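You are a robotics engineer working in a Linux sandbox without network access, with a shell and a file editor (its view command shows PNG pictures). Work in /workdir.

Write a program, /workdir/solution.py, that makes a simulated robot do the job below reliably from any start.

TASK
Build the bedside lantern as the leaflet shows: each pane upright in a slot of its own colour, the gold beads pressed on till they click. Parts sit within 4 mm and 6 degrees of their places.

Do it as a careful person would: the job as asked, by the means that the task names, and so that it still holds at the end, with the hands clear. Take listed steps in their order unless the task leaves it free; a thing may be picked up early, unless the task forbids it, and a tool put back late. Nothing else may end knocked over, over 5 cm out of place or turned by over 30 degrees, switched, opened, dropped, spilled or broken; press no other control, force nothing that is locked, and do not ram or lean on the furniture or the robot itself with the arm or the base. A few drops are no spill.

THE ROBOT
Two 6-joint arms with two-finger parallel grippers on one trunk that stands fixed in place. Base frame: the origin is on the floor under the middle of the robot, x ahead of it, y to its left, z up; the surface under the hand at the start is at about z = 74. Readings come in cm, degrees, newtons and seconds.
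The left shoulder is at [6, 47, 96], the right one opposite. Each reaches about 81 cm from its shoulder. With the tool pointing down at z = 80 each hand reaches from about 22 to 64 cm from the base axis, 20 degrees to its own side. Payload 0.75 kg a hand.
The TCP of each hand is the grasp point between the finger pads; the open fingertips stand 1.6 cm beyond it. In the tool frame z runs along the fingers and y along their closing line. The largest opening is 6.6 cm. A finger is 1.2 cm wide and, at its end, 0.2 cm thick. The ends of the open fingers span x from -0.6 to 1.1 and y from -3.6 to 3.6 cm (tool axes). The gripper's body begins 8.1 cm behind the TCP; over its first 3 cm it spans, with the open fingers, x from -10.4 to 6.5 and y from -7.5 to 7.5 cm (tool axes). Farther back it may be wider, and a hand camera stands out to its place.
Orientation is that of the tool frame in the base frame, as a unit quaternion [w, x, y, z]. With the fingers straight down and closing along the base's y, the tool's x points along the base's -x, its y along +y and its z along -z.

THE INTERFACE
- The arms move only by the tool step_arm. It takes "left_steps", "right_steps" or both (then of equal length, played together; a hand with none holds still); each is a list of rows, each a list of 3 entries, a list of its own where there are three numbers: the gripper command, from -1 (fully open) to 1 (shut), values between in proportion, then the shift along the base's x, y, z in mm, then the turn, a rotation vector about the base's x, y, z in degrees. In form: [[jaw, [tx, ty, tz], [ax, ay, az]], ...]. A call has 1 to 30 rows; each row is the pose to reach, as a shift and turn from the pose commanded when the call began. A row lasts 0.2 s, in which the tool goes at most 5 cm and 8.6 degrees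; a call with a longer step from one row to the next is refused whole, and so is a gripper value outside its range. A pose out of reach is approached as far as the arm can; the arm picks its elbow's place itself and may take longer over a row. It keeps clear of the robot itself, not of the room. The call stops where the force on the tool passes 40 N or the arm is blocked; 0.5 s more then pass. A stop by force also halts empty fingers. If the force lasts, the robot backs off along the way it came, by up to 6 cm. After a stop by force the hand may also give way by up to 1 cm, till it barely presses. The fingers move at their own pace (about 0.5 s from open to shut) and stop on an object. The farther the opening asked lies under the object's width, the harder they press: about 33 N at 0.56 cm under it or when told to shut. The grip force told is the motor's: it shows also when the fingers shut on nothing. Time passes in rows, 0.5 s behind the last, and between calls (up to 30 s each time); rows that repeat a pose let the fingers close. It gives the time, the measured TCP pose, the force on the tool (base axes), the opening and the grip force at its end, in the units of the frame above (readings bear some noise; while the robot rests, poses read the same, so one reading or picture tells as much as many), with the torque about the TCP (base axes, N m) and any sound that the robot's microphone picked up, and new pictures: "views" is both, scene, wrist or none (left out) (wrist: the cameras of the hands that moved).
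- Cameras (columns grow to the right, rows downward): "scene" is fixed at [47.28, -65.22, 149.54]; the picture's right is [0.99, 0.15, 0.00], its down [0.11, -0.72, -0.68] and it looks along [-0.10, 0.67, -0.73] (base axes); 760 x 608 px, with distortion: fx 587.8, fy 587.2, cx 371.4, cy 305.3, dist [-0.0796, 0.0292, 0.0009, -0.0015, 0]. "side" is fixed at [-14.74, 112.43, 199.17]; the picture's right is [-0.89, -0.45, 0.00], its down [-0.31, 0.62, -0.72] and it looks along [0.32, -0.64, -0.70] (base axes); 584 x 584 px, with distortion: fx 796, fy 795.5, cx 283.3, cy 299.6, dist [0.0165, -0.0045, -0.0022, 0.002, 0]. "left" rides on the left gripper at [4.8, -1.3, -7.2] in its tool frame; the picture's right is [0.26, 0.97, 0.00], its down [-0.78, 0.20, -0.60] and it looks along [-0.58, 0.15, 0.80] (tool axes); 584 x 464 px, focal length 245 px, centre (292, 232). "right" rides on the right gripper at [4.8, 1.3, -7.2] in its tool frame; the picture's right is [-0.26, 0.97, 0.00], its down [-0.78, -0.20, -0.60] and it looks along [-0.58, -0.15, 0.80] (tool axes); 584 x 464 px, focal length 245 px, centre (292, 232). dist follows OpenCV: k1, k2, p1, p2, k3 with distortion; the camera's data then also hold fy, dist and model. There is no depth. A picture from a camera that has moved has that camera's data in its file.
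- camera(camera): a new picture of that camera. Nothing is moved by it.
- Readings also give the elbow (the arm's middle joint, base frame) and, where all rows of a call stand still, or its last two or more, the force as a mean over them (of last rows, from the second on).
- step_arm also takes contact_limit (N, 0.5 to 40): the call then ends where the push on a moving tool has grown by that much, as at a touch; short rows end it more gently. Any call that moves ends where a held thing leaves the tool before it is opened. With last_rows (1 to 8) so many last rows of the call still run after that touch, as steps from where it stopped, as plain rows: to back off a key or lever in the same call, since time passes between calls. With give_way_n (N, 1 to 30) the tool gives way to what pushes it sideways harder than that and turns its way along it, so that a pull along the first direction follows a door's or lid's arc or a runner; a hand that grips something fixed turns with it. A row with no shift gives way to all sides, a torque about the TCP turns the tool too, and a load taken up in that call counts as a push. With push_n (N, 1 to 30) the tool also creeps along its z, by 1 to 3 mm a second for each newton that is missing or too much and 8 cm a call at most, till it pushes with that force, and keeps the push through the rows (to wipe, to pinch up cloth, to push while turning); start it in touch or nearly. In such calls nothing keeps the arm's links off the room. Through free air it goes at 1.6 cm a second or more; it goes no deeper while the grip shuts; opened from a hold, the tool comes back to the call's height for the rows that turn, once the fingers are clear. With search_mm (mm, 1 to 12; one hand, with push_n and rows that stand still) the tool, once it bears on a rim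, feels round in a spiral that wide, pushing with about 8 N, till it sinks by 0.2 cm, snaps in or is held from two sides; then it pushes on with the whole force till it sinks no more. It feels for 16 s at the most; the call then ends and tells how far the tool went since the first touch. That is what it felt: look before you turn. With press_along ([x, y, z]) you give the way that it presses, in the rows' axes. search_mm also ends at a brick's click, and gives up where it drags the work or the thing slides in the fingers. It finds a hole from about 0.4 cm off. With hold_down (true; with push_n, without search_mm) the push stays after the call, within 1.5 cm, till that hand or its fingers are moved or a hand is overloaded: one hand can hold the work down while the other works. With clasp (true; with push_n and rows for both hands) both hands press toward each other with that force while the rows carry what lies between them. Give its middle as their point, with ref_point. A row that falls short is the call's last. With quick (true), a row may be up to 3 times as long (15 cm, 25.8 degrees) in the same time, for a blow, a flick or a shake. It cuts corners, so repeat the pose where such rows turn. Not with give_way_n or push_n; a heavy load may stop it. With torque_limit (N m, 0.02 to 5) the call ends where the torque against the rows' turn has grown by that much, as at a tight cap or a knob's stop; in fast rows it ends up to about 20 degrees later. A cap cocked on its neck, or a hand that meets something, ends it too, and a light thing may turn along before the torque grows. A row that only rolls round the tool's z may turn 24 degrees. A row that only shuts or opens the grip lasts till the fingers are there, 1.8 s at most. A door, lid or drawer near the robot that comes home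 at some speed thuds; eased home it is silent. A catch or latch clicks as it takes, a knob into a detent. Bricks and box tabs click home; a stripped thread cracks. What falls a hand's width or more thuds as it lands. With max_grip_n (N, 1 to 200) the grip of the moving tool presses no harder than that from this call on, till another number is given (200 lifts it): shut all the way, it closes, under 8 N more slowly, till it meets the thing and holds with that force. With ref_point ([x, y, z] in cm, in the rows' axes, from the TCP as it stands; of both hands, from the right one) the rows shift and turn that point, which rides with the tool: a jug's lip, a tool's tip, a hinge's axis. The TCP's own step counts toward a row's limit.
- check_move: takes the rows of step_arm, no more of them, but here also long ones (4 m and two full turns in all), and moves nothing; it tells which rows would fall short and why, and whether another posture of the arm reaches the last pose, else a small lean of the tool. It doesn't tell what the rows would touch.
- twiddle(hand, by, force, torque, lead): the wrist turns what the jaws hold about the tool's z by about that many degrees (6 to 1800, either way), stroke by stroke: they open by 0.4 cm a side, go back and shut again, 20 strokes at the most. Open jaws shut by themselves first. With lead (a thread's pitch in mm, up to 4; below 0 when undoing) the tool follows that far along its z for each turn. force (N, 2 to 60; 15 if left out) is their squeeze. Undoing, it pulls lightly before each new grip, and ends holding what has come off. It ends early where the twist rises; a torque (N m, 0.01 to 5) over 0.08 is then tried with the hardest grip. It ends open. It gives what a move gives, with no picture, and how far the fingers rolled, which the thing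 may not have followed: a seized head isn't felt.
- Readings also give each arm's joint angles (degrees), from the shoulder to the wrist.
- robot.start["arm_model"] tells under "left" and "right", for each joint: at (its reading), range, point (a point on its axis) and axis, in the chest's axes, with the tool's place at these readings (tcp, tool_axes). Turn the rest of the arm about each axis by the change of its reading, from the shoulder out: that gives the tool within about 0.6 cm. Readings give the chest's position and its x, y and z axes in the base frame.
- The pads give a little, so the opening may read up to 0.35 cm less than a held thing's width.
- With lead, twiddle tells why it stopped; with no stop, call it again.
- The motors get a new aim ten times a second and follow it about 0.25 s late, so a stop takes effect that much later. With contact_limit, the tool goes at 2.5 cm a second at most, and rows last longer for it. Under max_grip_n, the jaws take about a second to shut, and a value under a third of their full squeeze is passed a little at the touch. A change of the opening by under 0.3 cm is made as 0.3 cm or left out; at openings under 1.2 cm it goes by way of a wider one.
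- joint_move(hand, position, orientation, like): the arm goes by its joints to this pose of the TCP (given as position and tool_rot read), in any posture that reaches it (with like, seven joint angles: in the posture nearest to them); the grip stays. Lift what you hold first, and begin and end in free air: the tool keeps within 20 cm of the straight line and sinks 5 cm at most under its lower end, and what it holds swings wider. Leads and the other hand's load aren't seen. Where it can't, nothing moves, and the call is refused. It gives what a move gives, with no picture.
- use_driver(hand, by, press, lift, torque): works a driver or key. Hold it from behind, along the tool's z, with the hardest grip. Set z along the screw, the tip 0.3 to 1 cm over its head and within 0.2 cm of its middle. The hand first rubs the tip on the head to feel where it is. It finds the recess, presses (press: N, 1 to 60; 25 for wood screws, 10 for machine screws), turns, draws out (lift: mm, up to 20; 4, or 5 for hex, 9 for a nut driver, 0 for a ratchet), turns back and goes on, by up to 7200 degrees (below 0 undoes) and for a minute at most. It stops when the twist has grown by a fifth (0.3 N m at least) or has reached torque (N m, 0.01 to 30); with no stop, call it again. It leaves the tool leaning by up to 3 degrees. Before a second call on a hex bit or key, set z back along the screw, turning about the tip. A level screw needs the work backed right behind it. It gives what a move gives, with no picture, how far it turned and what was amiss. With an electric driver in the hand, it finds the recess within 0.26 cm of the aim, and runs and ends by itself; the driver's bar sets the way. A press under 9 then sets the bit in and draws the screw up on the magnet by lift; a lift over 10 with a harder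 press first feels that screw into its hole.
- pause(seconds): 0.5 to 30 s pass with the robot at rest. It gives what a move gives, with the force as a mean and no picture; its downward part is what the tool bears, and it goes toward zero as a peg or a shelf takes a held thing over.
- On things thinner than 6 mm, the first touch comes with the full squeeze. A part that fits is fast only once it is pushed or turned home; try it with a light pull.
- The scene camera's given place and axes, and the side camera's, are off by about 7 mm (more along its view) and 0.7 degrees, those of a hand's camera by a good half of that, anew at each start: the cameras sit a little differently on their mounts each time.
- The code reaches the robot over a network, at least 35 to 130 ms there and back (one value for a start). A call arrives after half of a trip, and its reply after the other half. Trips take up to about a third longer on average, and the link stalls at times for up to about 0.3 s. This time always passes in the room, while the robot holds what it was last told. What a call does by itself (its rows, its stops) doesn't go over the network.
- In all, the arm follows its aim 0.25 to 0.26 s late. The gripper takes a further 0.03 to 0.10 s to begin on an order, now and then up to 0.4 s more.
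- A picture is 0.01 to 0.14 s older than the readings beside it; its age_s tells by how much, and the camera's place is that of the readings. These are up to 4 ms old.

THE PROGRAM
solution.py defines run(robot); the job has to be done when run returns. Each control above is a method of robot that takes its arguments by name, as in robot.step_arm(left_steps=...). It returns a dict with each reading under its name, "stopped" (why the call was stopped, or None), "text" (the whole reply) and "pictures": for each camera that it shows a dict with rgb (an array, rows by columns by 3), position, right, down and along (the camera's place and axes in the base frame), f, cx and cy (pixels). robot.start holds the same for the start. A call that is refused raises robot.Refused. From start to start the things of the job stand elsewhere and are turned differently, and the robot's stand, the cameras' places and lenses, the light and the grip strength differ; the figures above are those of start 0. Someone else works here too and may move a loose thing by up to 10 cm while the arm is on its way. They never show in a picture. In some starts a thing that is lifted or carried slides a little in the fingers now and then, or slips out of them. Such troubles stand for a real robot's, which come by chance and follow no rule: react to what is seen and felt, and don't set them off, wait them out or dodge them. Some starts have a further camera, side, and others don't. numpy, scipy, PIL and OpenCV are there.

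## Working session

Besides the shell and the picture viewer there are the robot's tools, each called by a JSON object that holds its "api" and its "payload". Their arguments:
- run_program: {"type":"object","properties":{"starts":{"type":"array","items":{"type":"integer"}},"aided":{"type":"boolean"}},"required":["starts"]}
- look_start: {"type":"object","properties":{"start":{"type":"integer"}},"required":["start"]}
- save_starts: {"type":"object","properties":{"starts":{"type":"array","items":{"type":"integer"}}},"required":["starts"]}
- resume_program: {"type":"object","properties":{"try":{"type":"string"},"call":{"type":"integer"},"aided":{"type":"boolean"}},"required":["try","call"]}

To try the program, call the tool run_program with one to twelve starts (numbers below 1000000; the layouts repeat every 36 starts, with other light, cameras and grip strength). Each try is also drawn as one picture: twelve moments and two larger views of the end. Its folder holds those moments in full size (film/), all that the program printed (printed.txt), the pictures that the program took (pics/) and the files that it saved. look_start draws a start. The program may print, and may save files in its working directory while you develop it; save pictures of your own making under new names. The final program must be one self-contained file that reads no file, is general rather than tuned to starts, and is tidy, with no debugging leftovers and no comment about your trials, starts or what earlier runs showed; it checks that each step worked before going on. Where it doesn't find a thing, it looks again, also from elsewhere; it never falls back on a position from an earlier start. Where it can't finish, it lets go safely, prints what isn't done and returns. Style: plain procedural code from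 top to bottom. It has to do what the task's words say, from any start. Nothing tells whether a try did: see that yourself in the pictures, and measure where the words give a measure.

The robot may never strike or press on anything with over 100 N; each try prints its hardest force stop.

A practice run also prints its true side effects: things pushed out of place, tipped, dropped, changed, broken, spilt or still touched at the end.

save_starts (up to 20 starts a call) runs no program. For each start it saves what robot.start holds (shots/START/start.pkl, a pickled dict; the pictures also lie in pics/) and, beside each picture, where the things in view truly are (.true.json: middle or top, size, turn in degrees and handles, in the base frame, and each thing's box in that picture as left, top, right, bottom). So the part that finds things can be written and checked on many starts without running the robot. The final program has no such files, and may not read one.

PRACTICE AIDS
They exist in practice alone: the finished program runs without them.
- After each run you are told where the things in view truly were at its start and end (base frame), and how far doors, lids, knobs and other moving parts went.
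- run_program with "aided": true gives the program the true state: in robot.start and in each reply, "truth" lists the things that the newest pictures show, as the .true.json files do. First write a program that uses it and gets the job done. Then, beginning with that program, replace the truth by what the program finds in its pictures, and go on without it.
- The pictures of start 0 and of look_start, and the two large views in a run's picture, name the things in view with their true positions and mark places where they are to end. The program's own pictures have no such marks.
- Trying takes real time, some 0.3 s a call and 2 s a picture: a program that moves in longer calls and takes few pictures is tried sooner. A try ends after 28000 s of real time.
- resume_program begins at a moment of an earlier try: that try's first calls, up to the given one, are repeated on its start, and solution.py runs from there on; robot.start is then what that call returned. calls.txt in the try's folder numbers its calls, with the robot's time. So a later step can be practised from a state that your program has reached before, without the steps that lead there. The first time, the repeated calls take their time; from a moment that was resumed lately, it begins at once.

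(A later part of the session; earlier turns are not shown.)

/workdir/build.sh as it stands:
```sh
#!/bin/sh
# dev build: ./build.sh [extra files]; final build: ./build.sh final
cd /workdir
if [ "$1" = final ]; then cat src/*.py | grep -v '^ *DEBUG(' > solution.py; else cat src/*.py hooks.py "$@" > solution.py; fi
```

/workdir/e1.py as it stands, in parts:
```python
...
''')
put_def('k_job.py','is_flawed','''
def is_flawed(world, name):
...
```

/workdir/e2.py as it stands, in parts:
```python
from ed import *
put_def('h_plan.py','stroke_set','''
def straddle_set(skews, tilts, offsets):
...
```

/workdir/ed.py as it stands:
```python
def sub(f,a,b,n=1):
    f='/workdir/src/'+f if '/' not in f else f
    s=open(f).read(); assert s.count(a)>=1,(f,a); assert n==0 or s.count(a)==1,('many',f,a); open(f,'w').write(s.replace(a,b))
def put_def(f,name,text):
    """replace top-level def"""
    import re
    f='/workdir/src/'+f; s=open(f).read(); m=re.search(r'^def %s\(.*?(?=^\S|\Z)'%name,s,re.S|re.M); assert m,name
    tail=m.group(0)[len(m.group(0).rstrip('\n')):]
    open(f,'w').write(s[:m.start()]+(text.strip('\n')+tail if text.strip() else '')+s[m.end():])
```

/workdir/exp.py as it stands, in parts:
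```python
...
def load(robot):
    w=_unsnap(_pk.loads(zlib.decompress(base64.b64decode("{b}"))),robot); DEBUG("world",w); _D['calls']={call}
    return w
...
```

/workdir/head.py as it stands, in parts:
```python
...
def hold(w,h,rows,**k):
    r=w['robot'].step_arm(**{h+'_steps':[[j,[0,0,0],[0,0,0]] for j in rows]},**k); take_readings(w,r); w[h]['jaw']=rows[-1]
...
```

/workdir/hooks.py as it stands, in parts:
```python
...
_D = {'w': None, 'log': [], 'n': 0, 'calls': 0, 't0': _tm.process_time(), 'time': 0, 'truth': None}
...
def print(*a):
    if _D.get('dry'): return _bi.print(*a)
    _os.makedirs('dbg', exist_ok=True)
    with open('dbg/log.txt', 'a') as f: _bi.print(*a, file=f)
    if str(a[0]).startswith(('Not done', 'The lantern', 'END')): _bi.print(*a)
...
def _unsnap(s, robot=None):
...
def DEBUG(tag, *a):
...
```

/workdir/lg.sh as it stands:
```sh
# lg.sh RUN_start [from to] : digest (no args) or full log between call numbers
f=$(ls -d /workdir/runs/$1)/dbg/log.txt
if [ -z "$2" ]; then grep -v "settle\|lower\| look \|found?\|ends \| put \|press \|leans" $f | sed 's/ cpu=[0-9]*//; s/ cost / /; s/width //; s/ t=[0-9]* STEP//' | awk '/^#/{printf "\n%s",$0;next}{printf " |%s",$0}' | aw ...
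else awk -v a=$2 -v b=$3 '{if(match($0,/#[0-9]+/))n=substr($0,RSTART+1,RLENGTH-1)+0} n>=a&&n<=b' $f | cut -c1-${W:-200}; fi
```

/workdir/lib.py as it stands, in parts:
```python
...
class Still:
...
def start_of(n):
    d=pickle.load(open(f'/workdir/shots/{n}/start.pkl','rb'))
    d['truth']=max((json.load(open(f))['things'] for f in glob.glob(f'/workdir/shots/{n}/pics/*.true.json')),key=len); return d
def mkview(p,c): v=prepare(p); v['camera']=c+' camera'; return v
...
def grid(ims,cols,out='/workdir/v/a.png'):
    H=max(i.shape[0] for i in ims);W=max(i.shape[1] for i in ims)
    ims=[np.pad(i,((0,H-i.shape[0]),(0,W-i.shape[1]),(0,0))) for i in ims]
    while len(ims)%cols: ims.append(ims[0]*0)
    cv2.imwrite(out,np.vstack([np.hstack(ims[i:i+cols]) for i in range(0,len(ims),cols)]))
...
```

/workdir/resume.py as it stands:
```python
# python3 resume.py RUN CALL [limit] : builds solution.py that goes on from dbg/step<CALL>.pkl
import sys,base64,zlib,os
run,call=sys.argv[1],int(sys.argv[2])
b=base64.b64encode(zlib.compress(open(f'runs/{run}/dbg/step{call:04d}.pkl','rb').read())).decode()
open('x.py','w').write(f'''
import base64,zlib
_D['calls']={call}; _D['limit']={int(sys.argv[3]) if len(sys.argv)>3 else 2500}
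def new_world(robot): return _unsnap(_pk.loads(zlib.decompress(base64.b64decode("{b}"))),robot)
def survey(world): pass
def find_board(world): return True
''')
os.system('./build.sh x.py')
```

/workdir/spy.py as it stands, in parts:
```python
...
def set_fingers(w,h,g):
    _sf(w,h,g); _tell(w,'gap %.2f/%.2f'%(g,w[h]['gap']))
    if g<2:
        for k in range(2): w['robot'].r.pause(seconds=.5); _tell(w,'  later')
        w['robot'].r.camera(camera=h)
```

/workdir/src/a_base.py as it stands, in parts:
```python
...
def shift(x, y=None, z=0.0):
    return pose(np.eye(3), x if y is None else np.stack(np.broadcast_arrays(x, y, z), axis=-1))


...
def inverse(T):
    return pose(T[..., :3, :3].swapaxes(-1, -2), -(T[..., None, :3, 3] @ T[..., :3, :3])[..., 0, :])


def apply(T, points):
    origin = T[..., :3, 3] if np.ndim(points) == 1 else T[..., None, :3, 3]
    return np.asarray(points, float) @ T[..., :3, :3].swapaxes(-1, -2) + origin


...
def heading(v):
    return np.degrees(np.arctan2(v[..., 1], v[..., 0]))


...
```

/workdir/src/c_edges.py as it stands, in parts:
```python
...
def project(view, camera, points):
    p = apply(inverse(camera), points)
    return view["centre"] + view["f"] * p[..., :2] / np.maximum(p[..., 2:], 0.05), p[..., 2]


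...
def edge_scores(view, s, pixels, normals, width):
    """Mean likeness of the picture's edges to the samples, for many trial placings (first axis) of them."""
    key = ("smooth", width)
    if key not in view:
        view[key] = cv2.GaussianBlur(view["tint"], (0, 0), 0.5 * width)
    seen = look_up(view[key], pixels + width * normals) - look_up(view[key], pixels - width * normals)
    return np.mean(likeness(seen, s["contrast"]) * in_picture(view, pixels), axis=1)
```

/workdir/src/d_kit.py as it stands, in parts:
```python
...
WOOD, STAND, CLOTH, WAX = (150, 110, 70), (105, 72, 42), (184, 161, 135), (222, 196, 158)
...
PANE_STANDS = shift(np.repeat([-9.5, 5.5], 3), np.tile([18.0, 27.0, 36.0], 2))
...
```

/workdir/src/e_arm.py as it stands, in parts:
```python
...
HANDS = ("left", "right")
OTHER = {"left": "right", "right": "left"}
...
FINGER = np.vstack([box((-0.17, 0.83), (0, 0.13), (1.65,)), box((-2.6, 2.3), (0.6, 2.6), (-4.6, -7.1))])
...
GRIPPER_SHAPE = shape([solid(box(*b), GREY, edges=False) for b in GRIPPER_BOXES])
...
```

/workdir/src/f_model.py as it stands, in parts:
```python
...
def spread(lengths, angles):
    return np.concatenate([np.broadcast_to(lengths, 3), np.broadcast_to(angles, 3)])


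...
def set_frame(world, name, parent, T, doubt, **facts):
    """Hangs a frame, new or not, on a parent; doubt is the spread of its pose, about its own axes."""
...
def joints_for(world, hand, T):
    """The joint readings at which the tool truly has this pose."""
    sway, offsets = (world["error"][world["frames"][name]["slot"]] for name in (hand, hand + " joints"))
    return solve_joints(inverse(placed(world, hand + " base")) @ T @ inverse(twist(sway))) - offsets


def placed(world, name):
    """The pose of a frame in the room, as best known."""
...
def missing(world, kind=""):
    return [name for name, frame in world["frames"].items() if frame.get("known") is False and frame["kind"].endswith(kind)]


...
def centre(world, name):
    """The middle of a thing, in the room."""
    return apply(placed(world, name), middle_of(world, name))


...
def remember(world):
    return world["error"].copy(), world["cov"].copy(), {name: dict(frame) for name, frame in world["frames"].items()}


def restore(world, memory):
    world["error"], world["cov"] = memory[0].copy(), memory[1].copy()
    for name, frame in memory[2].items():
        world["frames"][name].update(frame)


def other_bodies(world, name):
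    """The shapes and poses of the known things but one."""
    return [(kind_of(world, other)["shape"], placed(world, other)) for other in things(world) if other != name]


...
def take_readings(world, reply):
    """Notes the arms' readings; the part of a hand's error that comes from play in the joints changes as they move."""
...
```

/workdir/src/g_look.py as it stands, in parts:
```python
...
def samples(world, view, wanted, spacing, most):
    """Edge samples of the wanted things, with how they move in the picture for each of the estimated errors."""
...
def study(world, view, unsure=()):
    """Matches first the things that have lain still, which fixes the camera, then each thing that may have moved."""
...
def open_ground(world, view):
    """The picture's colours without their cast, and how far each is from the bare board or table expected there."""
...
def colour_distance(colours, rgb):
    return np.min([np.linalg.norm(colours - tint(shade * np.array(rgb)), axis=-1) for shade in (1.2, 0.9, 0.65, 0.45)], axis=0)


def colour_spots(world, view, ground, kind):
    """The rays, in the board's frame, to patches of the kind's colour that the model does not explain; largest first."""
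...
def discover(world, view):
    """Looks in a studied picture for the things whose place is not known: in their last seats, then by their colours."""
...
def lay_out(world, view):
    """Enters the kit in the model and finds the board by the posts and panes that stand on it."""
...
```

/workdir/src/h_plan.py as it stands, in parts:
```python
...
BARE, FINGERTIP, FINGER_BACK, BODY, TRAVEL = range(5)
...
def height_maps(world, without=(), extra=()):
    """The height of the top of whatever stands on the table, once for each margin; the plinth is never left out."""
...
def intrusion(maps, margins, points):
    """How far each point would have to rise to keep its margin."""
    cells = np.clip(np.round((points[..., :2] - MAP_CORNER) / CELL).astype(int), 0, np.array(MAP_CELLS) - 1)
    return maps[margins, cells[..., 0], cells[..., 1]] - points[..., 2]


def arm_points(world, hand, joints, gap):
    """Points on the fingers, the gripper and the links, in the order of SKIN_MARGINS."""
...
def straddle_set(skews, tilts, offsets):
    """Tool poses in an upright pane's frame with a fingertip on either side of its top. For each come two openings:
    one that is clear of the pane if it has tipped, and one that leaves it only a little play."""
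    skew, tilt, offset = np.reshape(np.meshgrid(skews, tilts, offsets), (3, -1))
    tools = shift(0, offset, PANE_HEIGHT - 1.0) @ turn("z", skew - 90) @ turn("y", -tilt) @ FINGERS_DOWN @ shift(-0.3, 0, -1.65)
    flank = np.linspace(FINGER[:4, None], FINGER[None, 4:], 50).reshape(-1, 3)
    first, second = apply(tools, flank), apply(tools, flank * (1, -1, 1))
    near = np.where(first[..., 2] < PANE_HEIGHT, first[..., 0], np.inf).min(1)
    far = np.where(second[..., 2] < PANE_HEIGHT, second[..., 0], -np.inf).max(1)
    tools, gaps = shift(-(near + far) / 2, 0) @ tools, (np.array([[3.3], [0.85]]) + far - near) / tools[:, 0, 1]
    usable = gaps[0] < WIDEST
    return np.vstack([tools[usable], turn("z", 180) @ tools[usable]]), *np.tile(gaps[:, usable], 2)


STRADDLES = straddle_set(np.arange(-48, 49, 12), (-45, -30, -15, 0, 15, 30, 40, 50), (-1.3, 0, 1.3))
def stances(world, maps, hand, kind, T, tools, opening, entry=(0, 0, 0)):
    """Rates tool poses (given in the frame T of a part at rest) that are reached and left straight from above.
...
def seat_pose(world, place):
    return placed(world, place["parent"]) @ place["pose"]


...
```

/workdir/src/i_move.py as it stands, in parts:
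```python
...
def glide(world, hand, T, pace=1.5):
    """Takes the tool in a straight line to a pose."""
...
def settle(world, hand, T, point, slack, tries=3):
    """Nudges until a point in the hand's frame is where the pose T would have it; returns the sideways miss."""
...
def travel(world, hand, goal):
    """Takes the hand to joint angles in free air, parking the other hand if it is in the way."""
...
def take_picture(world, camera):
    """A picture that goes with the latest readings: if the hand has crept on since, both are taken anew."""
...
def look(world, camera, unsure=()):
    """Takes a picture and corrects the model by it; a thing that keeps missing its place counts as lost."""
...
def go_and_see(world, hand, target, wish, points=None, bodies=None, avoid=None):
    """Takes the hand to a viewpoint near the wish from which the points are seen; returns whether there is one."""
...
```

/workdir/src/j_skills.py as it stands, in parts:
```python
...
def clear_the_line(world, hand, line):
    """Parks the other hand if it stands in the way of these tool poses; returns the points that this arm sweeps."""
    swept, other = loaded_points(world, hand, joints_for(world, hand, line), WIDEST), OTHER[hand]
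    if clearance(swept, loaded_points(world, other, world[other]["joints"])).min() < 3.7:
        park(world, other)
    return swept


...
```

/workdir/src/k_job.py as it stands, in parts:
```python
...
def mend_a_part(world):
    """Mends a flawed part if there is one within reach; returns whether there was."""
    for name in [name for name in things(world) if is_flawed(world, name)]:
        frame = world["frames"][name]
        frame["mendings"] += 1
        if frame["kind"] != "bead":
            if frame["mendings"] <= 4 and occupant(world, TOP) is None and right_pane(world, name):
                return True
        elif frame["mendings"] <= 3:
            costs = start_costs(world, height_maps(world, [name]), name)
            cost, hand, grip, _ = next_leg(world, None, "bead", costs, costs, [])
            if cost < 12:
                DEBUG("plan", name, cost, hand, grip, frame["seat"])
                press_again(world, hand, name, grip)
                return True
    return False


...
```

{"api": "resume_program", "payload": {"try": "021_start38", "call": 535, "aided": true}}

```text
start 38: the program ran to its end; ended at 960 s after 99 calls; force stops 0; side effects: none; picture: runs/034_start38/film.png
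truly, at the start (base frame, cm): lantern plinth middle [56.4, 4.6, 76.5], turned -91.0 degrees; electric candle middle [66.0, -10.8, 78.0], turned -85.0 degrees; lantern post middle [43.1, -10.2, 81.7], turned -91.0 degrees; lantern post middle [43.0, -14.6, 81.7], turned -91.0 degrees; lantern post middle [42.9, -19.0, 81.7], turned -91.0 degrees; lantern post middle [42.8, -23.4, 81.7], turned -91.0 degrees; lantern post middle [42.7, -27.8, 81.7], turned -91.0 degrees; lantern post middle [42.7, -32.2, 81.7], turned -91.0 degrees; green pane middle [47.3, 40.8, 80.4], turned -91.0 degrees; blue pane middle [47.1, 31.8, 80.4], turned -91.0 degrees; orange pane middle [47.0, 22.8, 80.4], turned -91.0 degrees; green pane middle [62.1, 31.5, 80.4], turned -91.0 degrees; blue pane middle [62.0, 22.5, 80.4], turned -91.0 degrees; orange pane middle [62.3, 40.5, 80.4], turned -91.0 degrees; lantern roof middle [59.6, -31.8, 77.4], turned -118.0 degrees; gold bead middle [34.4, 2.9, 74.8], turned -151.0 degrees
truly, at the end (base frame, cm): lantern plinth middle [56.3, 4.4, 76.5], turned -91.0 degrees; electric candle middle [56.3, 4.4, 80.0], turned -85.0 degrees; lantern post middle [63.0, 0.4, 83.7], turned 10.0 degrees; lantern post middle [63.1, 8.2, 83.7], turned -58.0 degrees; lantern post middle [49.6, 8.4, 83.7], turned 33.0 degrees; lantern post middle [56.3, -3.4, 83.7], turned 11.0 degrees; lantern post middle [42.7, -27.8, 81.7], turned -91.0 degrees; lantern post middle [56.5, 12.2, 83.7], turned -34.0 degrees; green pane middle [53.1, 10.2, 82.4], turned 29.0 degrees; blue pane middle [49.6, 4.5, 82.4], turned -91.0 degrees; orange pane middle [52.8, -1.4, 82.4], turned 149.0 degrees; green pane middle [59.6, -1.5, 82.4], turned -151.0 degrees; blue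 pane middle [63.1, 4.3, 82.4], turned -92.0 degrees; orange pane middle [59.9, 10.2, 82.4], turned -31.0 degrees; lantern roof middle [59.6, -31.8, 77.4], turned -118.0 degrees; gold bead middle [34.4, 2.9, 74.8], turned -151.0 degrees
END by dev stop
```

```bash
cd /workdir && W=190 sh lg.sh 034_start38 535 630 | grep -v "found?\| look \|settle\|leans\|TIPPED" | sed 's/, 82.4//g; s/o\[52.8, -1.4\] t0//; s/o\[59.9, 10.2\] t0//'; ls runs/034_start38/pics | tail -45 | tr '\n' ' '
```

```text
#535 t=0 cpu=0 STEP post socket3
 inspect pane 5 left
     TRUE gap 6.60/6.55 b[49.1, 4.5] t5  g[53.3, 9.9] t5 g[59.3, -1.1] t5 
 stroke pane 1 0.9812630047270035 right [-0.16 -0.75 -0.64] 3.8243079640656523 1.319573506646331
     TRUE gap 3.82/3.88 b[49.1, 4.5] t5  g[53.3, 9.9] t5 g[59.3, -1.1] t5 
     TRUE gap 1.32/1.27 b[49.7, 4.5] t1  g[53.3, 9.9] t5 g[59.3, -1.1] t5 
     TRUE   later b[49.7, 4.5] t1  g[53.3, 9.9] t5 g[59.3, -1.1] t5 
     TRUE   later b[49.7, 4.5] t1  g[53.3, 9.9] t5 g[59.3, -1.1] t5 
     TRUE gap 3.82/3.88 b[49.7, 4.5] t1  g[53.3, 9.9] t5 g[59.3, -1.1] t5 
#552 t=865 cpu=3 STEP post socket3
 stroke pane 2 2.2403197197444404 left [ 0.   -0.77 -0.64] 3.3 0.85
     TRUE gap 3.30/3.25 b[49.7, 4.5] t1  g[53.3, 9.9] t5 g[59.3, -1.1] t5 
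     TRUE gap 0.85/0.93 b[49.6, 4.5] t0  g[53.0, 10.4] t1 g[59.3, -1.1] t5 
     TRUE   later b[49.6, 4.5] t0  g[53.0, 10.4] t0 g[59.3, -1.1] t5 
     TRUE   later b[49.6, 4.5] t0  g[53.1, 10.3] t0 g[59.3, -1.1] t5 
     TRUE gap 3.30/3.33 b[49.5, 4.5] t1  g[53.3, 9.9] t5 g[59.3, -1.1] t5 
#568 t=896 cpu=4 STEP post socket3
 inspect pane 0 right
     TRUE gap 6.60/6.58 b[49.7, 4.5] t1  g[53.3, 9.9] t5 g[59.3, -1.1] t5 
 stroke pane 2 1.3145064613467348 left [-0.2  -0.46 -0.87] 4.358202270159472 1.6763433878196579
     TRUE gap 4.36/4.33 b[49.7, 4.5] t1  g[53.3, 9.9] t5 g[59.3, -1.1] t5 
     TRUE gap 1.68/1.73 b[49.6, 4.5] t0  g[53.0, 10.4] t1 g[59.3, -1.1] t5 
     TRUE   later b[49.6, 4.5] t1  g[53.1, 10.2] t1 g[59.3, -1.1] t5 
     TRUE   later b[49.5, 4.5] t0  g[53.0, 10.3] t0 g[59.3, -1.1] t5 
     TRUE gap 4.36/4.33 b[49.6, 4.5] t0  g[53.1, 10.2] t1 g[59.3, -1.1] t5 
#585 t=929 cpu=5 STEP post socket3
 inspect pane 0 right
 stroke pane 4 9.33075971548111 right [ 0.    0.77 -0.64] 3.3 0.85
     TRUE gap 3.30/3.27 b[49.6, 4.5] t0  g[53.1, 10.2] t1 g[59.3, -1.1] t5 
     TRUE gap 0.85/0.95 b[49.6, 4.5] t0  g[53.1, 10.2] t1 g[59.6, -1.5] t0 
     TRUE   later b[49.6, 4.5] t0  g[53.1, 10.2] t1 g[59.6, -1.5] t0 
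     TRUE   later b[49.6, 4.5] t0  g[53.1, 10.2] t1 g[59.6, -1.6] t0 
END by dev stop
636_scene.png 638_left.json 638_left.png 639_scene.json 639_scene.png 642_scene.json 642_scene.png 643_right.json 643_right.png 647_scene.json 647_scene.png 650_left.json 650_left.png 652_left.json 652_left.png 654_scene.json 654_scene.png 656_scene.json 656_scene.png 658_scene.json 658_scene.png 659_left.json 659_left.png 662_scene.json 662_scene.png 664_left.json 664_left.png 665_scene.json 665_scene.png 667_right.json 667_right.png 671_scene.json 671_scene.png 674_right.json 674_right.png 676_right.json 676_right.png 681_scene.json 681_scene.png 683_scene.json 683_scene.png 685_scene.json 685_scene.png 686_right.json 686_right.png 
```

```bash
cd /workdir && cat > body.py <<'EOF'
_D['limit']=5000
def trial(w,name,styles,n,skewed):
    frame, maps, (tools, wide, narrow) = w["frames"][name], height_maps(w, [name]), STRADDLES
    rated = np.array([[stances(w, maps, hand, frame["kind"], seat_pose(w, frame["seat"]), tools, gaps) for gaps in (wide, narrow)] for hand in HANDS])
    costs = rated[:, :, 0].mean(1) + 20*((narrow>1.25)!=skewed)+20*(not skewed)*(narrow>.9)
    arm, k = np.unravel_index(costs.argmin(), costs.shape); h=HANDS[arm]; rise=max(rated[arm,:,1,k].max(),5)
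    tool=lambda z,x=0: seat_pose(w, frame["seat"]) @ shift(x, 0, z) @ tools[k]
    clear_the_line(w,h,tool(np.linspace(0,rise,4))); set_fingers(w,h,wide[k]); travel(w,h,joints_for(w,h,tool(rise)))
    for z in (3.,0.): glide(w,h,tool(z)); look(w,h)
    c0=apply(seat_pose(w,frame['seat']),(0,0,5.8)); c=abs(tools[k,0,1]); res={}
    def tilt():
        o=w['robot'].r.camera(camera=h); x=min([x for x in o['truth'] if 'pane' in x['name']],key=lambda x:np.linalg.norm(c0-x['centre']))
        return x['tilt'] if np.linalg.norm(c0-x['centre'])<2.5 else 9
    last=tilt()
    for i in range(n):
        if last<4:
            glide(w,h,tool(0,.55*(-1)**(i//len(styles)))); set_fingers(w,h,narrow[k]+.3); set_fingers(w,h,wide[k]+.6); glide(w,h,tool(0)); set_fingers(w,h,wide[k]); last=tilt()
        width,wait=styles[i%len(styles)]
        settle(w,h,tool(0),np.array([.3,0,1.65]),.1)
        set_fingers(w,h,narrow[k]+(width-.85)/c); take_readings(w,w['robot'].pause(seconds=wait)); set_fingers(w,h,wide[k])
        w['robot'].pause(seconds=1.); a=tilt(); b=tilt() if a<4 else a
        res.setdefault((width,wait),[]).append('%d>%d%d'%(last,a,b)); last=b
        if b==9: break
    _bi.print(name,h,narrow[k],tools[k,:3,2])
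    for s in res: _bi.print(' ',s,*res[s])
    glide(w,h,tool(rise))
def run(robot):
    w=new_world(robot); DEBUG('world',w)
    look(w,'scene')
    trial(w,'pane 2',[(.85,1.5),(.85,5),(.65,1.5),(.45,1.5)],32,False)
    trial(w,'pane 1',[(.85,1.5),(.85,5),(.65,1.5),(.5,1.5)],32,True)
EOF
export OMP_NUM_THREADS=1 OPENBLAS_NUM_THREADS=1; python3 resume.py 021_start38 535 600; ./build.sh x.py body.py
```

```text
(no output)
```

{"api": "resume_program", "payload": {"try": "021_start38", "call": 535, "aided": true}}

```text
start 38: the program ran to its end; ended at 1543 s after 532 calls; force stops 0; side effects: none; picture: runs/035_start38/film.png
truly, at the start (base frame, cm): lantern plinth middle [56.4, 4.6, 76.5], turned -91.0 degrees; electric candle middle [66.0, -10.8, 78.0], turned -85.0 degrees; lantern post middle [43.1, -10.2, 81.7], turned -91.0 degrees; lantern post middle [43.0, -14.6, 81.7], turned -91.0 degrees; lantern post middle [42.9, -19.0, 81.7], turned -91.0 degrees; lantern post middle [42.8, -23.4, 81.7], turned -91.0 degrees; lantern post middle [42.7, -27.8, 81.7], turned -91.0 degrees; lantern post middle [42.7, -32.2, 81.7], turned -91.0 degrees; green pane middle [47.3, 40.8, 80.4], turned -91.0 degrees; blue pane middle [47.1, 31.8, 80.4], turned -91.0 degrees; orange pane middle [47.0, 22.8, 80.4], turned -91.0 degrees; green pane middle [62.1, 31.5, 80.4], turned -91.0 degrees; blue pane middle [62.0, 22.5, 80.4], turned -91.0 degrees; orange pane middle [62.3, 40.5, 80.4], turned -91.0 degrees; lantern roof middle [59.6, -31.8, 77.4], turned -118.0 degrees; gold bead middle [34.4, 2.9, 74.8], turned -151.0 degrees
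truly, at the end (base frame, cm): lantern plinth middle [56.8, 3.1, 76.5], turned -105.0 degrees; electric candle middle [56.8, 3.0, 80.0], turned -98.0 degrees; lantern post middle [62.3, -2.3, 83.7], turned 9.0 degrees; lantern post middle [64.3, 5.2, 83.7], turned -72.0 degrees; lantern post middle [51.2, 8.6, 83.7], turned 19.0 degrees; lantern post middle [54.8, -4.4, 83.7], turned -4.0 degrees; lantern post middle [42.7, -27.8, 81.7], turned -91.0 degrees; lantern post middle [58.7, 10.6, 83.7], turned -45.0 degrees; green pane middle [55.2, 9.2, 82.4], turned 15.0 degrees; blue pane middle [49.8, 4.9, 82.4], turned -105.0 degrees; orange pane middle [51.7, -2.0, 82.4], turned 135.0 degrees; green pane middle [58.6, -3.6, 82.4], turned -165.0 degrees; blue pane middle [63.3, 1.4, 82.4], turned -105.0 degrees; orange pane middle [61.3, 7.7, 82.4], turned -45.0 degrees; lantern roof middle [59.6, -31.8, 77.4], turned -118.0 degrees; gold bead middle [34.4, 2.9, 74.8], turned -151.0 degrees
pane 2 left 0.85 [ 0.   -0.77 -0.64]
  (0.85, 1.5) 5>55 5>55 5>11 5>55 5>55 5>55 1>11 5>55
  (0.85, 5) 5>55 5>55 5>11 5>55 5>55 5>11 5>55 5>55
  (0.65, 1.5) 5>11 5>55 5>11 5>55 5>00 5>00 5>11 5>11
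  (0.45, 1.5) 5>55 5>55 5>55 5>55 5>11 5>11 5>00 4>55
pane 1 right 2.133038254277047 [-0.31 -0.7  -0.64]
  (0.85, 1.5) 5>55 5>22 5>55 5>55 5>55 5>55 5>55 5>55
  (0.85, 5) 5>22 5>55 5>55 5>55 5>55 5>55 5>55 5>55
  (0.65, 1.5) 5>11 5>55 5>00 5>11 5>55 5>55 5>55 5>55
  (0.5, 1.5) 5>11 5>00 5>55 5>55 5>55 5>55 5>55 5>55
```

```bash
cd /workdir && python3 - <<'EOF'
s=open('body.py').read()
a=s.index("    last=tilt()\n"); b=s.index("    glide(w,h,tool(rise))\ndef run")
s=s[:a]+'''    o=OTHER[h]; up=seat_pose(w,frame['seat'])
    pts=apply(up,[(0,0,4),(0,0,7),(0,0,10)])
    _bi.print(go_and_see(w,o,pts[1],(heading(up[:3,1])+np.array([0,180]),40,19,0),pts,other_bodies(w,name)+[(GRIPPER_SHAPE,tool(0))])); look(w,o); look(w,o)
    def series(m):
        vs=[take_picture(w,o) for _ in range(m)]; out=[]
        mem=remember(w); set_frame(w,name,'plinth',frame['seat']['pose'],spread(.01,.1)); L=np.arange(-6,6.1,.2)
        s=samples(w,vs[0],[name],2.0,300); ax=frame['slot'].start+4; t=np.abs(s['across'][:,ax])*4.8>2.5; s={q:x[t] for q,x in s.items()}
        for v in vs: out.append('%.1f'%L[edge_scores(v,s,s['pixel']+L[:,None,None]*s['slope'][:,:,ax],s['normal'],1.0).argmax()])
        restore(w,mem); return out
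    last=tilt()
    for i in range(n):
        if last<4:
            glide(w,h,tool(0,.55*(-1)**(i//len(styles)))); set_fingers(w,h,narrow[k]+.3); set_fingers(w,h,wide[k]+.6); glide(w,h,tool(0)); set_fingers(w,h,wide[k]); last=tilt()
        width,how=styles[i%len(styles)]
        settle(w,h,tool(0),np.array([.3,0,1.65]),.1); s0=series(1)
        set_fingers(w,h,narrow[k]+(width-.85)/c); g=w[h]['gap']; s1=series(3)
        if how=='rise': glide(w,h,tool(1.8),.3)
        else: set_fingers(w,h,wide[k])
        s2=series(4); last=tilt()
        _bi.print(how,g,*s0,'|',*s1,'|',*s2,'t',last)
        if how=='rise': set_fingers(w,h,wide[k]); glide(w,h,tool(0))
'''+s[b:s.index("    trial(w,'pane 2'")]+"    trial(w,'pane 2',[(.7,'open'),(.7,'rise'),(1.0,'rise')],18,False)\n"
open('body2.py','w').write(s)
EOF
export OMP_NUM_THREADS=1 OPENBLAS_NUM_THREADS=1; ./build.sh x.py body2.py
```

```text
(no output)
```

{"api": "resume_program", "payload": {"try": "021_start38", "call": 535, "aided": true}}

```text
start 38: the program ran to its end; ended at 1062 s after 316 calls; force stops 0; side effects: none; picture: runs/036_start38/film.png
truly, at the start (base frame, cm): lantern plinth middle [56.4, 4.6, 76.5], turned -91.0 degrees; electric candle middle [66.0, -10.8, 78.0], turned -85.0 degrees; lantern post middle [43.1, -10.2, 81.7], turned -91.0 degrees; lantern post middle [43.0, -14.6, 81.7], turned -91.0 degrees; lantern post middle [42.9, -19.0, 81.7], turned -91.0 degrees; lantern post middle [42.8, -23.4, 81.7], turned -91.0 degrees; lantern post middle [42.7, -27.8, 81.7], turned -91.0 degrees; lantern post middle [42.7, -32.2, 81.7], turned -91.0 degrees; green pane middle [47.3, 40.8, 80.4], turned -91.0 degrees; blue pane middle [47.1, 31.8, 80.4], turned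 -91.0 degrees; orange pane middle [47.0, 22.8, 80.4], turned -91.0 degrees; green pane middle [62.1, 31.5, 80.4], turned -91.0 degrees; blue pane middle [62.0, 22.5, 80.4], turned -91.0 degrees; orange pane middle [62.3, 40.5, 80.4], turned -91.0 degrees; lantern roof middle [59.6, -31.8, 77.4], turned -118.0 degrees; gold bead middle [34.4, 2.9, 74.8], turned -151.0 degrees
truly, at the end (base frame, cm): lantern plinth middle [56.3, 4.4, 76.5], turned -91.0 degrees; electric candle middle [56.3, 4.4, 80.0], turned -85.0 degrees; lantern post middle [63.0, 0.4, 83.7], turned 10.0 degrees; lantern post middle [63.1, 8.2, 83.7], turned -58.0 degrees; lantern post middle [49.6, 8.4, 83.7], turned 33.0 degrees; lantern post middle [56.3, -3.4, 83.7], turned 11.0 degrees; lantern post middle [42.7, -27.8, 81.7], turned -91.0 degrees; lantern post middle [56.5, 12.2, 83.7], turned -34.0 degrees; green pane middle [52.8, 10.7, 82.4], turned 29.0 degrees; blue pane middle [49.1, 4.5, 82.4], turned -91.0 degrees; orange pane middle [52.8, -1.4, 82.4], turned 149.0 degrees; green pane middle [59.3, -1.1, 82.4], turned -151.0 degrees; blue pane middle [63.1, 4.3, 82.4], turned -92.0 degrees; orange pane middle [59.9, 10.2, 82.4], turned -31.0 degrees; lantern roof middle [59.6, -31.8, 77.4], turned -118.0 degrees; gold bead middle [34.4, 2.9, 74.8], turned -151.0 degrees
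True
open 0.75 -5.2 | -0.6 -0.4 -0.2 | 0.6 0.6 0.6 0.6 t 2
rise 0.68 0.6 | -0.4 -0.4 -0.4 | -5.6 -5.4 -5.6 -5.6 t 5
rise 0.95 -5.6 | -0.2 -1.4 -0.8 | -1.8 -1.8 -1.8 -1.8 t 1
open 0.7 -1.8 | -0.8 -0.8 -0.6 | -5.4 -5.6 -5.4 -5.6 t 5
rise 0.78 -5.4 | -0.4 -0.6 -0.2 | -1.4 -1.4 -1.4 -1.4 t 1
rise 0.95 -5.4 | -0.2 -1.4 -0.4 | 0.6 0.6 0.6 0.6 t 1
open 0.7 1.8 | -0.4 -0.4 -0.4 | -0.6 -0.6 -1.4 -1.0 t 0
rise 0.78 1.6 | -0.4 -1.2 -0.6 | -5.6 -5.6 -5.6 -5.6 t 5
rise 0.95 -5.4 | -2.2 -2.2 -2.2 | -5.4 -5.6 -5.4 -5.4 t 5
open 0.7 -5.4 | -0.8 -0.4 -0.6 | 2.0 2.0 1.4 1.8 t 5
rise 0.78 1.8 | -1.0 -0.6 -1.2 | -0.8 -0.8 -0.8 -1.0 t 0
rise 0.95 -5.4 | 0.0 -1.4 -0.2 | -3.2 -3.2 -3.2 -3.2 t 3
open 0.68 1.8 | -0.4 -0.4 -0.4 | -1.4 -0.6 -1.2 -0.6 t 0
rise 0.75 1.0 | -1.0 -1.0 -1.0 | -1.0 -1.0 -1.0 -0.8 t 0
rise 0.93 2.4 | 0.4 0.4 0.4 | 4.0 4.0 4.0 4.0 t 5
open 0.65 1.0 | -1.0 -1.0 -0.4 | 2.0 2.0 2.0 1.6 t 5
rise 0.72 1.0 | -1.0 -0.8 -0.8 | -1.0 -1.0 -1.0 -1.0 t 0
rise 1.02 -5.4 | 0.0 -1.0 -0.4 | 4.0 4.0 4.0 4.0 t 5
```

```bash
cd /workdir && python3 - <<'EOF'
s=open('body.py').read()
a=s.index("        width,wait=styles"); b=s.index("        w['robot'].pause(seconds=1.); a=tilt()")
s=s[:a]+'''        width,wait=styles[i%len(styles)]
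        settle(w,h,tool(0),np.array([.3,0,1.65]),.1)
        set_fingers(w,h,narrow[k]+.2); hold(w,h,[1.]*8,max_grip_n=width); g=w[h]['gap']
        glide(w,h,shift(0,0,wait)@placed(w,h),.3); set_fingers(w,h,wide[k]); hold(w,h,[w[h]['jaw']],max_grip_n=200); glide(w,h,tool(0))
'''+s[b:s.index("    trial(w,'pane 2'")]+'''    trial(w,'pane 2',[(200,.45),(2,.45),(2,.7)],27,False)
    trial(w,'pane 1',[(2,.45),(2,.7)],20,True)
'''
s=s.replace("'%d>%d%d'%(last,a,b)","'%d>%d%d/%.1f'%(last,a,b,g)")
open('body3.py','w').write(open('head.py').read()+s)
EOF
export OMP_NUM_THREADS=1 OPENBLAS_NUM_THREADS=1; ./build.sh x.py body3.py
```

```text
(no output)
```

{"api": "resume_program", "payload": {"try": "021_start38", "call": 535, "aided": true}}

```text
start 38: the program ran to its end; ended at 1298 s after 370 calls; force stops 0; side effects: none; picture: runs/037_start38/film.png
truly, at the start (base frame, cm): lantern plinth middle [56.4, 4.6, 76.5], turned -91.0 degrees; electric candle middle [66.0, -10.8, 78.0], turned -85.0 degrees; lantern post middle [43.1, -10.2, 81.7], turned -91.0 degrees; lantern post middle [43.0, -14.6, 81.7], turned -91.0 degrees; lantern post middle [42.9, -19.0, 81.7], turned -91.0 degrees; lantern post middle [42.8, -23.4, 81.7], turned -91.0 degrees; lantern post middle [42.7, -27.8, 81.7], turned -91.0 degrees; lantern post middle [42.7, -32.2, 81.7], turned -91.0 degrees; green pane middle [47.3, 40.8, 80.4], turned -91.0 degrees; blue pane middle [47.1, 31.8, 80.4], turned -91.0 degrees; orange pane middle [47.0, 22.8, 80.4], turned -91.0 degrees; green pane middle [62.1, 31.5, 80.4], turned -91.0 degrees; blue pane middle [62.0, 22.5, 80.4], turned -91.0 degrees; orange pane middle [62.3, 40.5, 80.4], turned -91.0 degrees;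 lantern roof middle [59.6, -31.8, 77.4], turned -118.0 degrees; gold bead middle [34.4, 2.9, 74.8], turned -151.0 degrees
truly, at the end (base frame, cm): lantern plinth middle [56.2, 4.5, 76.5], turned -91.0 degrees; electric candle middle [56.1, 4.4, 80.0], turned -88.0 degrees; lantern post middle [62.9, 0.5, 83.7], turned 12.0 degrees; lantern post middle [63.1, 9.4, 84.6], turned -56.0 degrees; lantern post middle [49.5, 8.4, 83.7], turned 33.0 degrees; lantern post middle [56.2, -3.3, 83.7], turned 11.0 degrees; lantern post middle [42.7, -27.8, 81.7], turned -91.0 degrees; lantern post middle [56.3, 12.2, 83.7], turned -34.0 degrees; green pane middle [52.9, 10.3, 82.4], turned 30.0 degrees; blue pane middle [51.8, 2.2, 80.4], turned -126.0 degrees; orange pane middle [52.6, -1.8, 82.4], turned 149.0 degrees; green pane middle [59.7, -1.9, 82.4], turned -151.0 degrees; blue pane middle [59.8, 2.6, 80.8], turned 120.0 degrees; orange pane middle [59.3, 9.9, 82.4], turned -31.0 degrees; lantern roof middle [59.6, -31.8, 77.4], turned -118.0 degrees; gold bead middle [34.4, 2.9, 74.8], turned -151.0 degrees
pane 2 left 0.85 [ 0.   -0.77 -0.64]
  (200, 0.45) 5>00/0.4 5>00/0.4 5>55/0.4 5>55/0.4 5>55/0.4 5>55/0.4 5>33/0.4 5>22/0.4 5>55/0.4
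  (2, 0.45) 5>11/0.5 5>00/0.5 5>55/0.5 5>00/0.5 5>33/0.5 5>44/0.5 3>55/0.5 5>55/0.5 5>11/0.5
  (2, 0.7) 5>00/0.5 5>00/0.5 5>00/0.5 5>55/0.5 3>55/0.5 4>55/0.5 5>55/0.5 5>55/0.5 5>00/0.5
pane 1 right 2.133038254277047 [-0.31 -0.7  -0.64]
  (2, 0.45) 9>99/0.0
```

```bash
cd /workdir && python3 - <<'EOF'
s=open('body3.py').read()
s=s.replace("glide(w,h,shift(0,0,wait)@placed(w,h),.3); set_fingers(w,h,wide[k])","w['robot'].pause(seconds=wait); set_fingers(w,h,wide[k])")
s=s.replace("[(200,.45),(2,.45),(2,.7)],27","[(1,1.),(3,1.)],20").replace("[(2,.45),(2,.7)],20","[(1,1.),(2,1.)],16")
s=s.replace("    glide(w,h,tool(rise))\ndef run","    glide(w,h,tool(rise)); look(w,'scene'); _bi.print([(x['centre'],x['yaw']) for x in _D['truth'] if 'plinth' in x['name']])\ndef run")
open('body4.py','w').write(s)
EOF
export OMP_NUM_THREADS=1 OPENBLAS_NUM_THREADS=1; ./build.sh x.py body4.py
```

```text
(no output)
```

{"api": "resume_program", "payload": {"try": "021_start38", "call": 535, "aided": true}}

```text
start 38: the program ran to its end; ended at 1424 s after 467 calls; force stops 0; side effects: none; picture: runs/038_start38/film.png
truly, at the start (base frame, cm): lantern plinth middle [56.4, 4.6, 76.5], turned -91.0 degrees; electric candle middle [66.0, -10.8, 78.0], turned -85.0 degrees; lantern post middle [43.1, -10.2, 81.7], turned -91.0 degrees; lantern post middle [43.0, -14.6, 81.7], turned -91.0 degrees; lantern post middle [42.9, -19.0, 81.7], turned -91.0 degrees; lantern post middle [42.8, -23.4, 81.7], turned -91.0 degrees; lantern post middle [42.7, -27.8, 81.7], turned -91.0 degrees; lantern post middle [42.7, -32.2, 81.7], turned -91.0 degrees; green pane middle [47.3, 40.8, 80.4], turned -91.0 degrees; blue pane middle [47.1, 31.8, 80.4], turned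 -91.0 degrees; orange pane middle [47.0, 22.8, 80.4], turned -91.0 degrees; green pane middle [62.1, 31.5, 80.4], turned -91.0 degrees; blue pane middle [62.0, 22.5, 80.4], turned -91.0 degrees; orange pane middle [62.3, 40.5, 80.4], turned -91.0 degrees; lantern roof middle [59.6, -31.8, 77.4], turned -118.0 degrees; gold bead middle [34.4, 2.9, 74.8], turned -151.0 degrees
truly, at the end (base frame, cm): lantern plinth middle [56.4, 2.3, 76.5], turned -112.0 degrees; electric candle middle [56.5, 2.3, 80.0], turned -104.0 degrees; lantern post middle [61.2, -3.9, 83.7], turned -15.0 degrees; lantern post middle [64.2, 3.3, 83.7], turned -76.0 degrees; lantern post middle [51.7, 8.4, 83.7], turned 10.0 degrees; lantern post middle [53.5, -4.9, 83.7], turned -22.0 degrees; lantern post middle [42.7, -27.8, 81.7], turned -91.0 degrees; lantern post middle [59.4, 9.5, 83.7], turned -59.0 degrees; green pane middle [55.6, 8.5, 82.4], turned 8.0 degrees; blue pane middle [50.7, 4.7, 82.4], turned -112.0 degrees; orange pane middle [51.1, -1.9, 82.4], turned 128.0 degrees; green pane middle [57.4, -4.9, 82.4], turned -172.0 degrees; blue pane middle [63.1, -0.5, 82.4], turned -112.0 degrees; orange pane middle [62.1, 6.7, 82.4], turned -52.0 degrees; lantern roof middle [59.6, -31.8, 77.4], turned -118.0 degrees; gold bead middle [34.4, 2.9, 74.8], turned -151.0 degrees
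pane 2 left 0.85 [ 0.   -0.77 -0.64]
  (1, 1.0) 5>22/0.5 0>11/0.5 5>11/0.5 5>00/0.5 5>55/0.5 5>11/0.5 2>55/0.5 2>11/0.5 3>55/0.5 5>00/0.5
  (3, 1.0) 2>00/0.5 1>55/0.5 5>55/0.5 5>55/0.5 5>55/0.5 5>22/0.5 5>22/0.5 5>33/0.5 5>11/0.5 5>11/0.5
[([56.3, 4.4, 76.5], -91.0)]
pane 1 right 2.133038254277047 [-0.31 -0.7  -0.64]
  (1, 1.0) 5>22/1.7 5>11/1.6 5>55/0.6 5>55/0.5 5>55/0.6 0>22/0.5 5>55/0.6 5>55/0.6
  (2, 1.0) 2>55/1.6 5>22/1.6 5>55/0.6 5>55/0.5 5>00/0.5 2>55/0.5 5>55/0.5 5>55/0.5
[([56.4, 2.3, 76.5], -112.0)]
```

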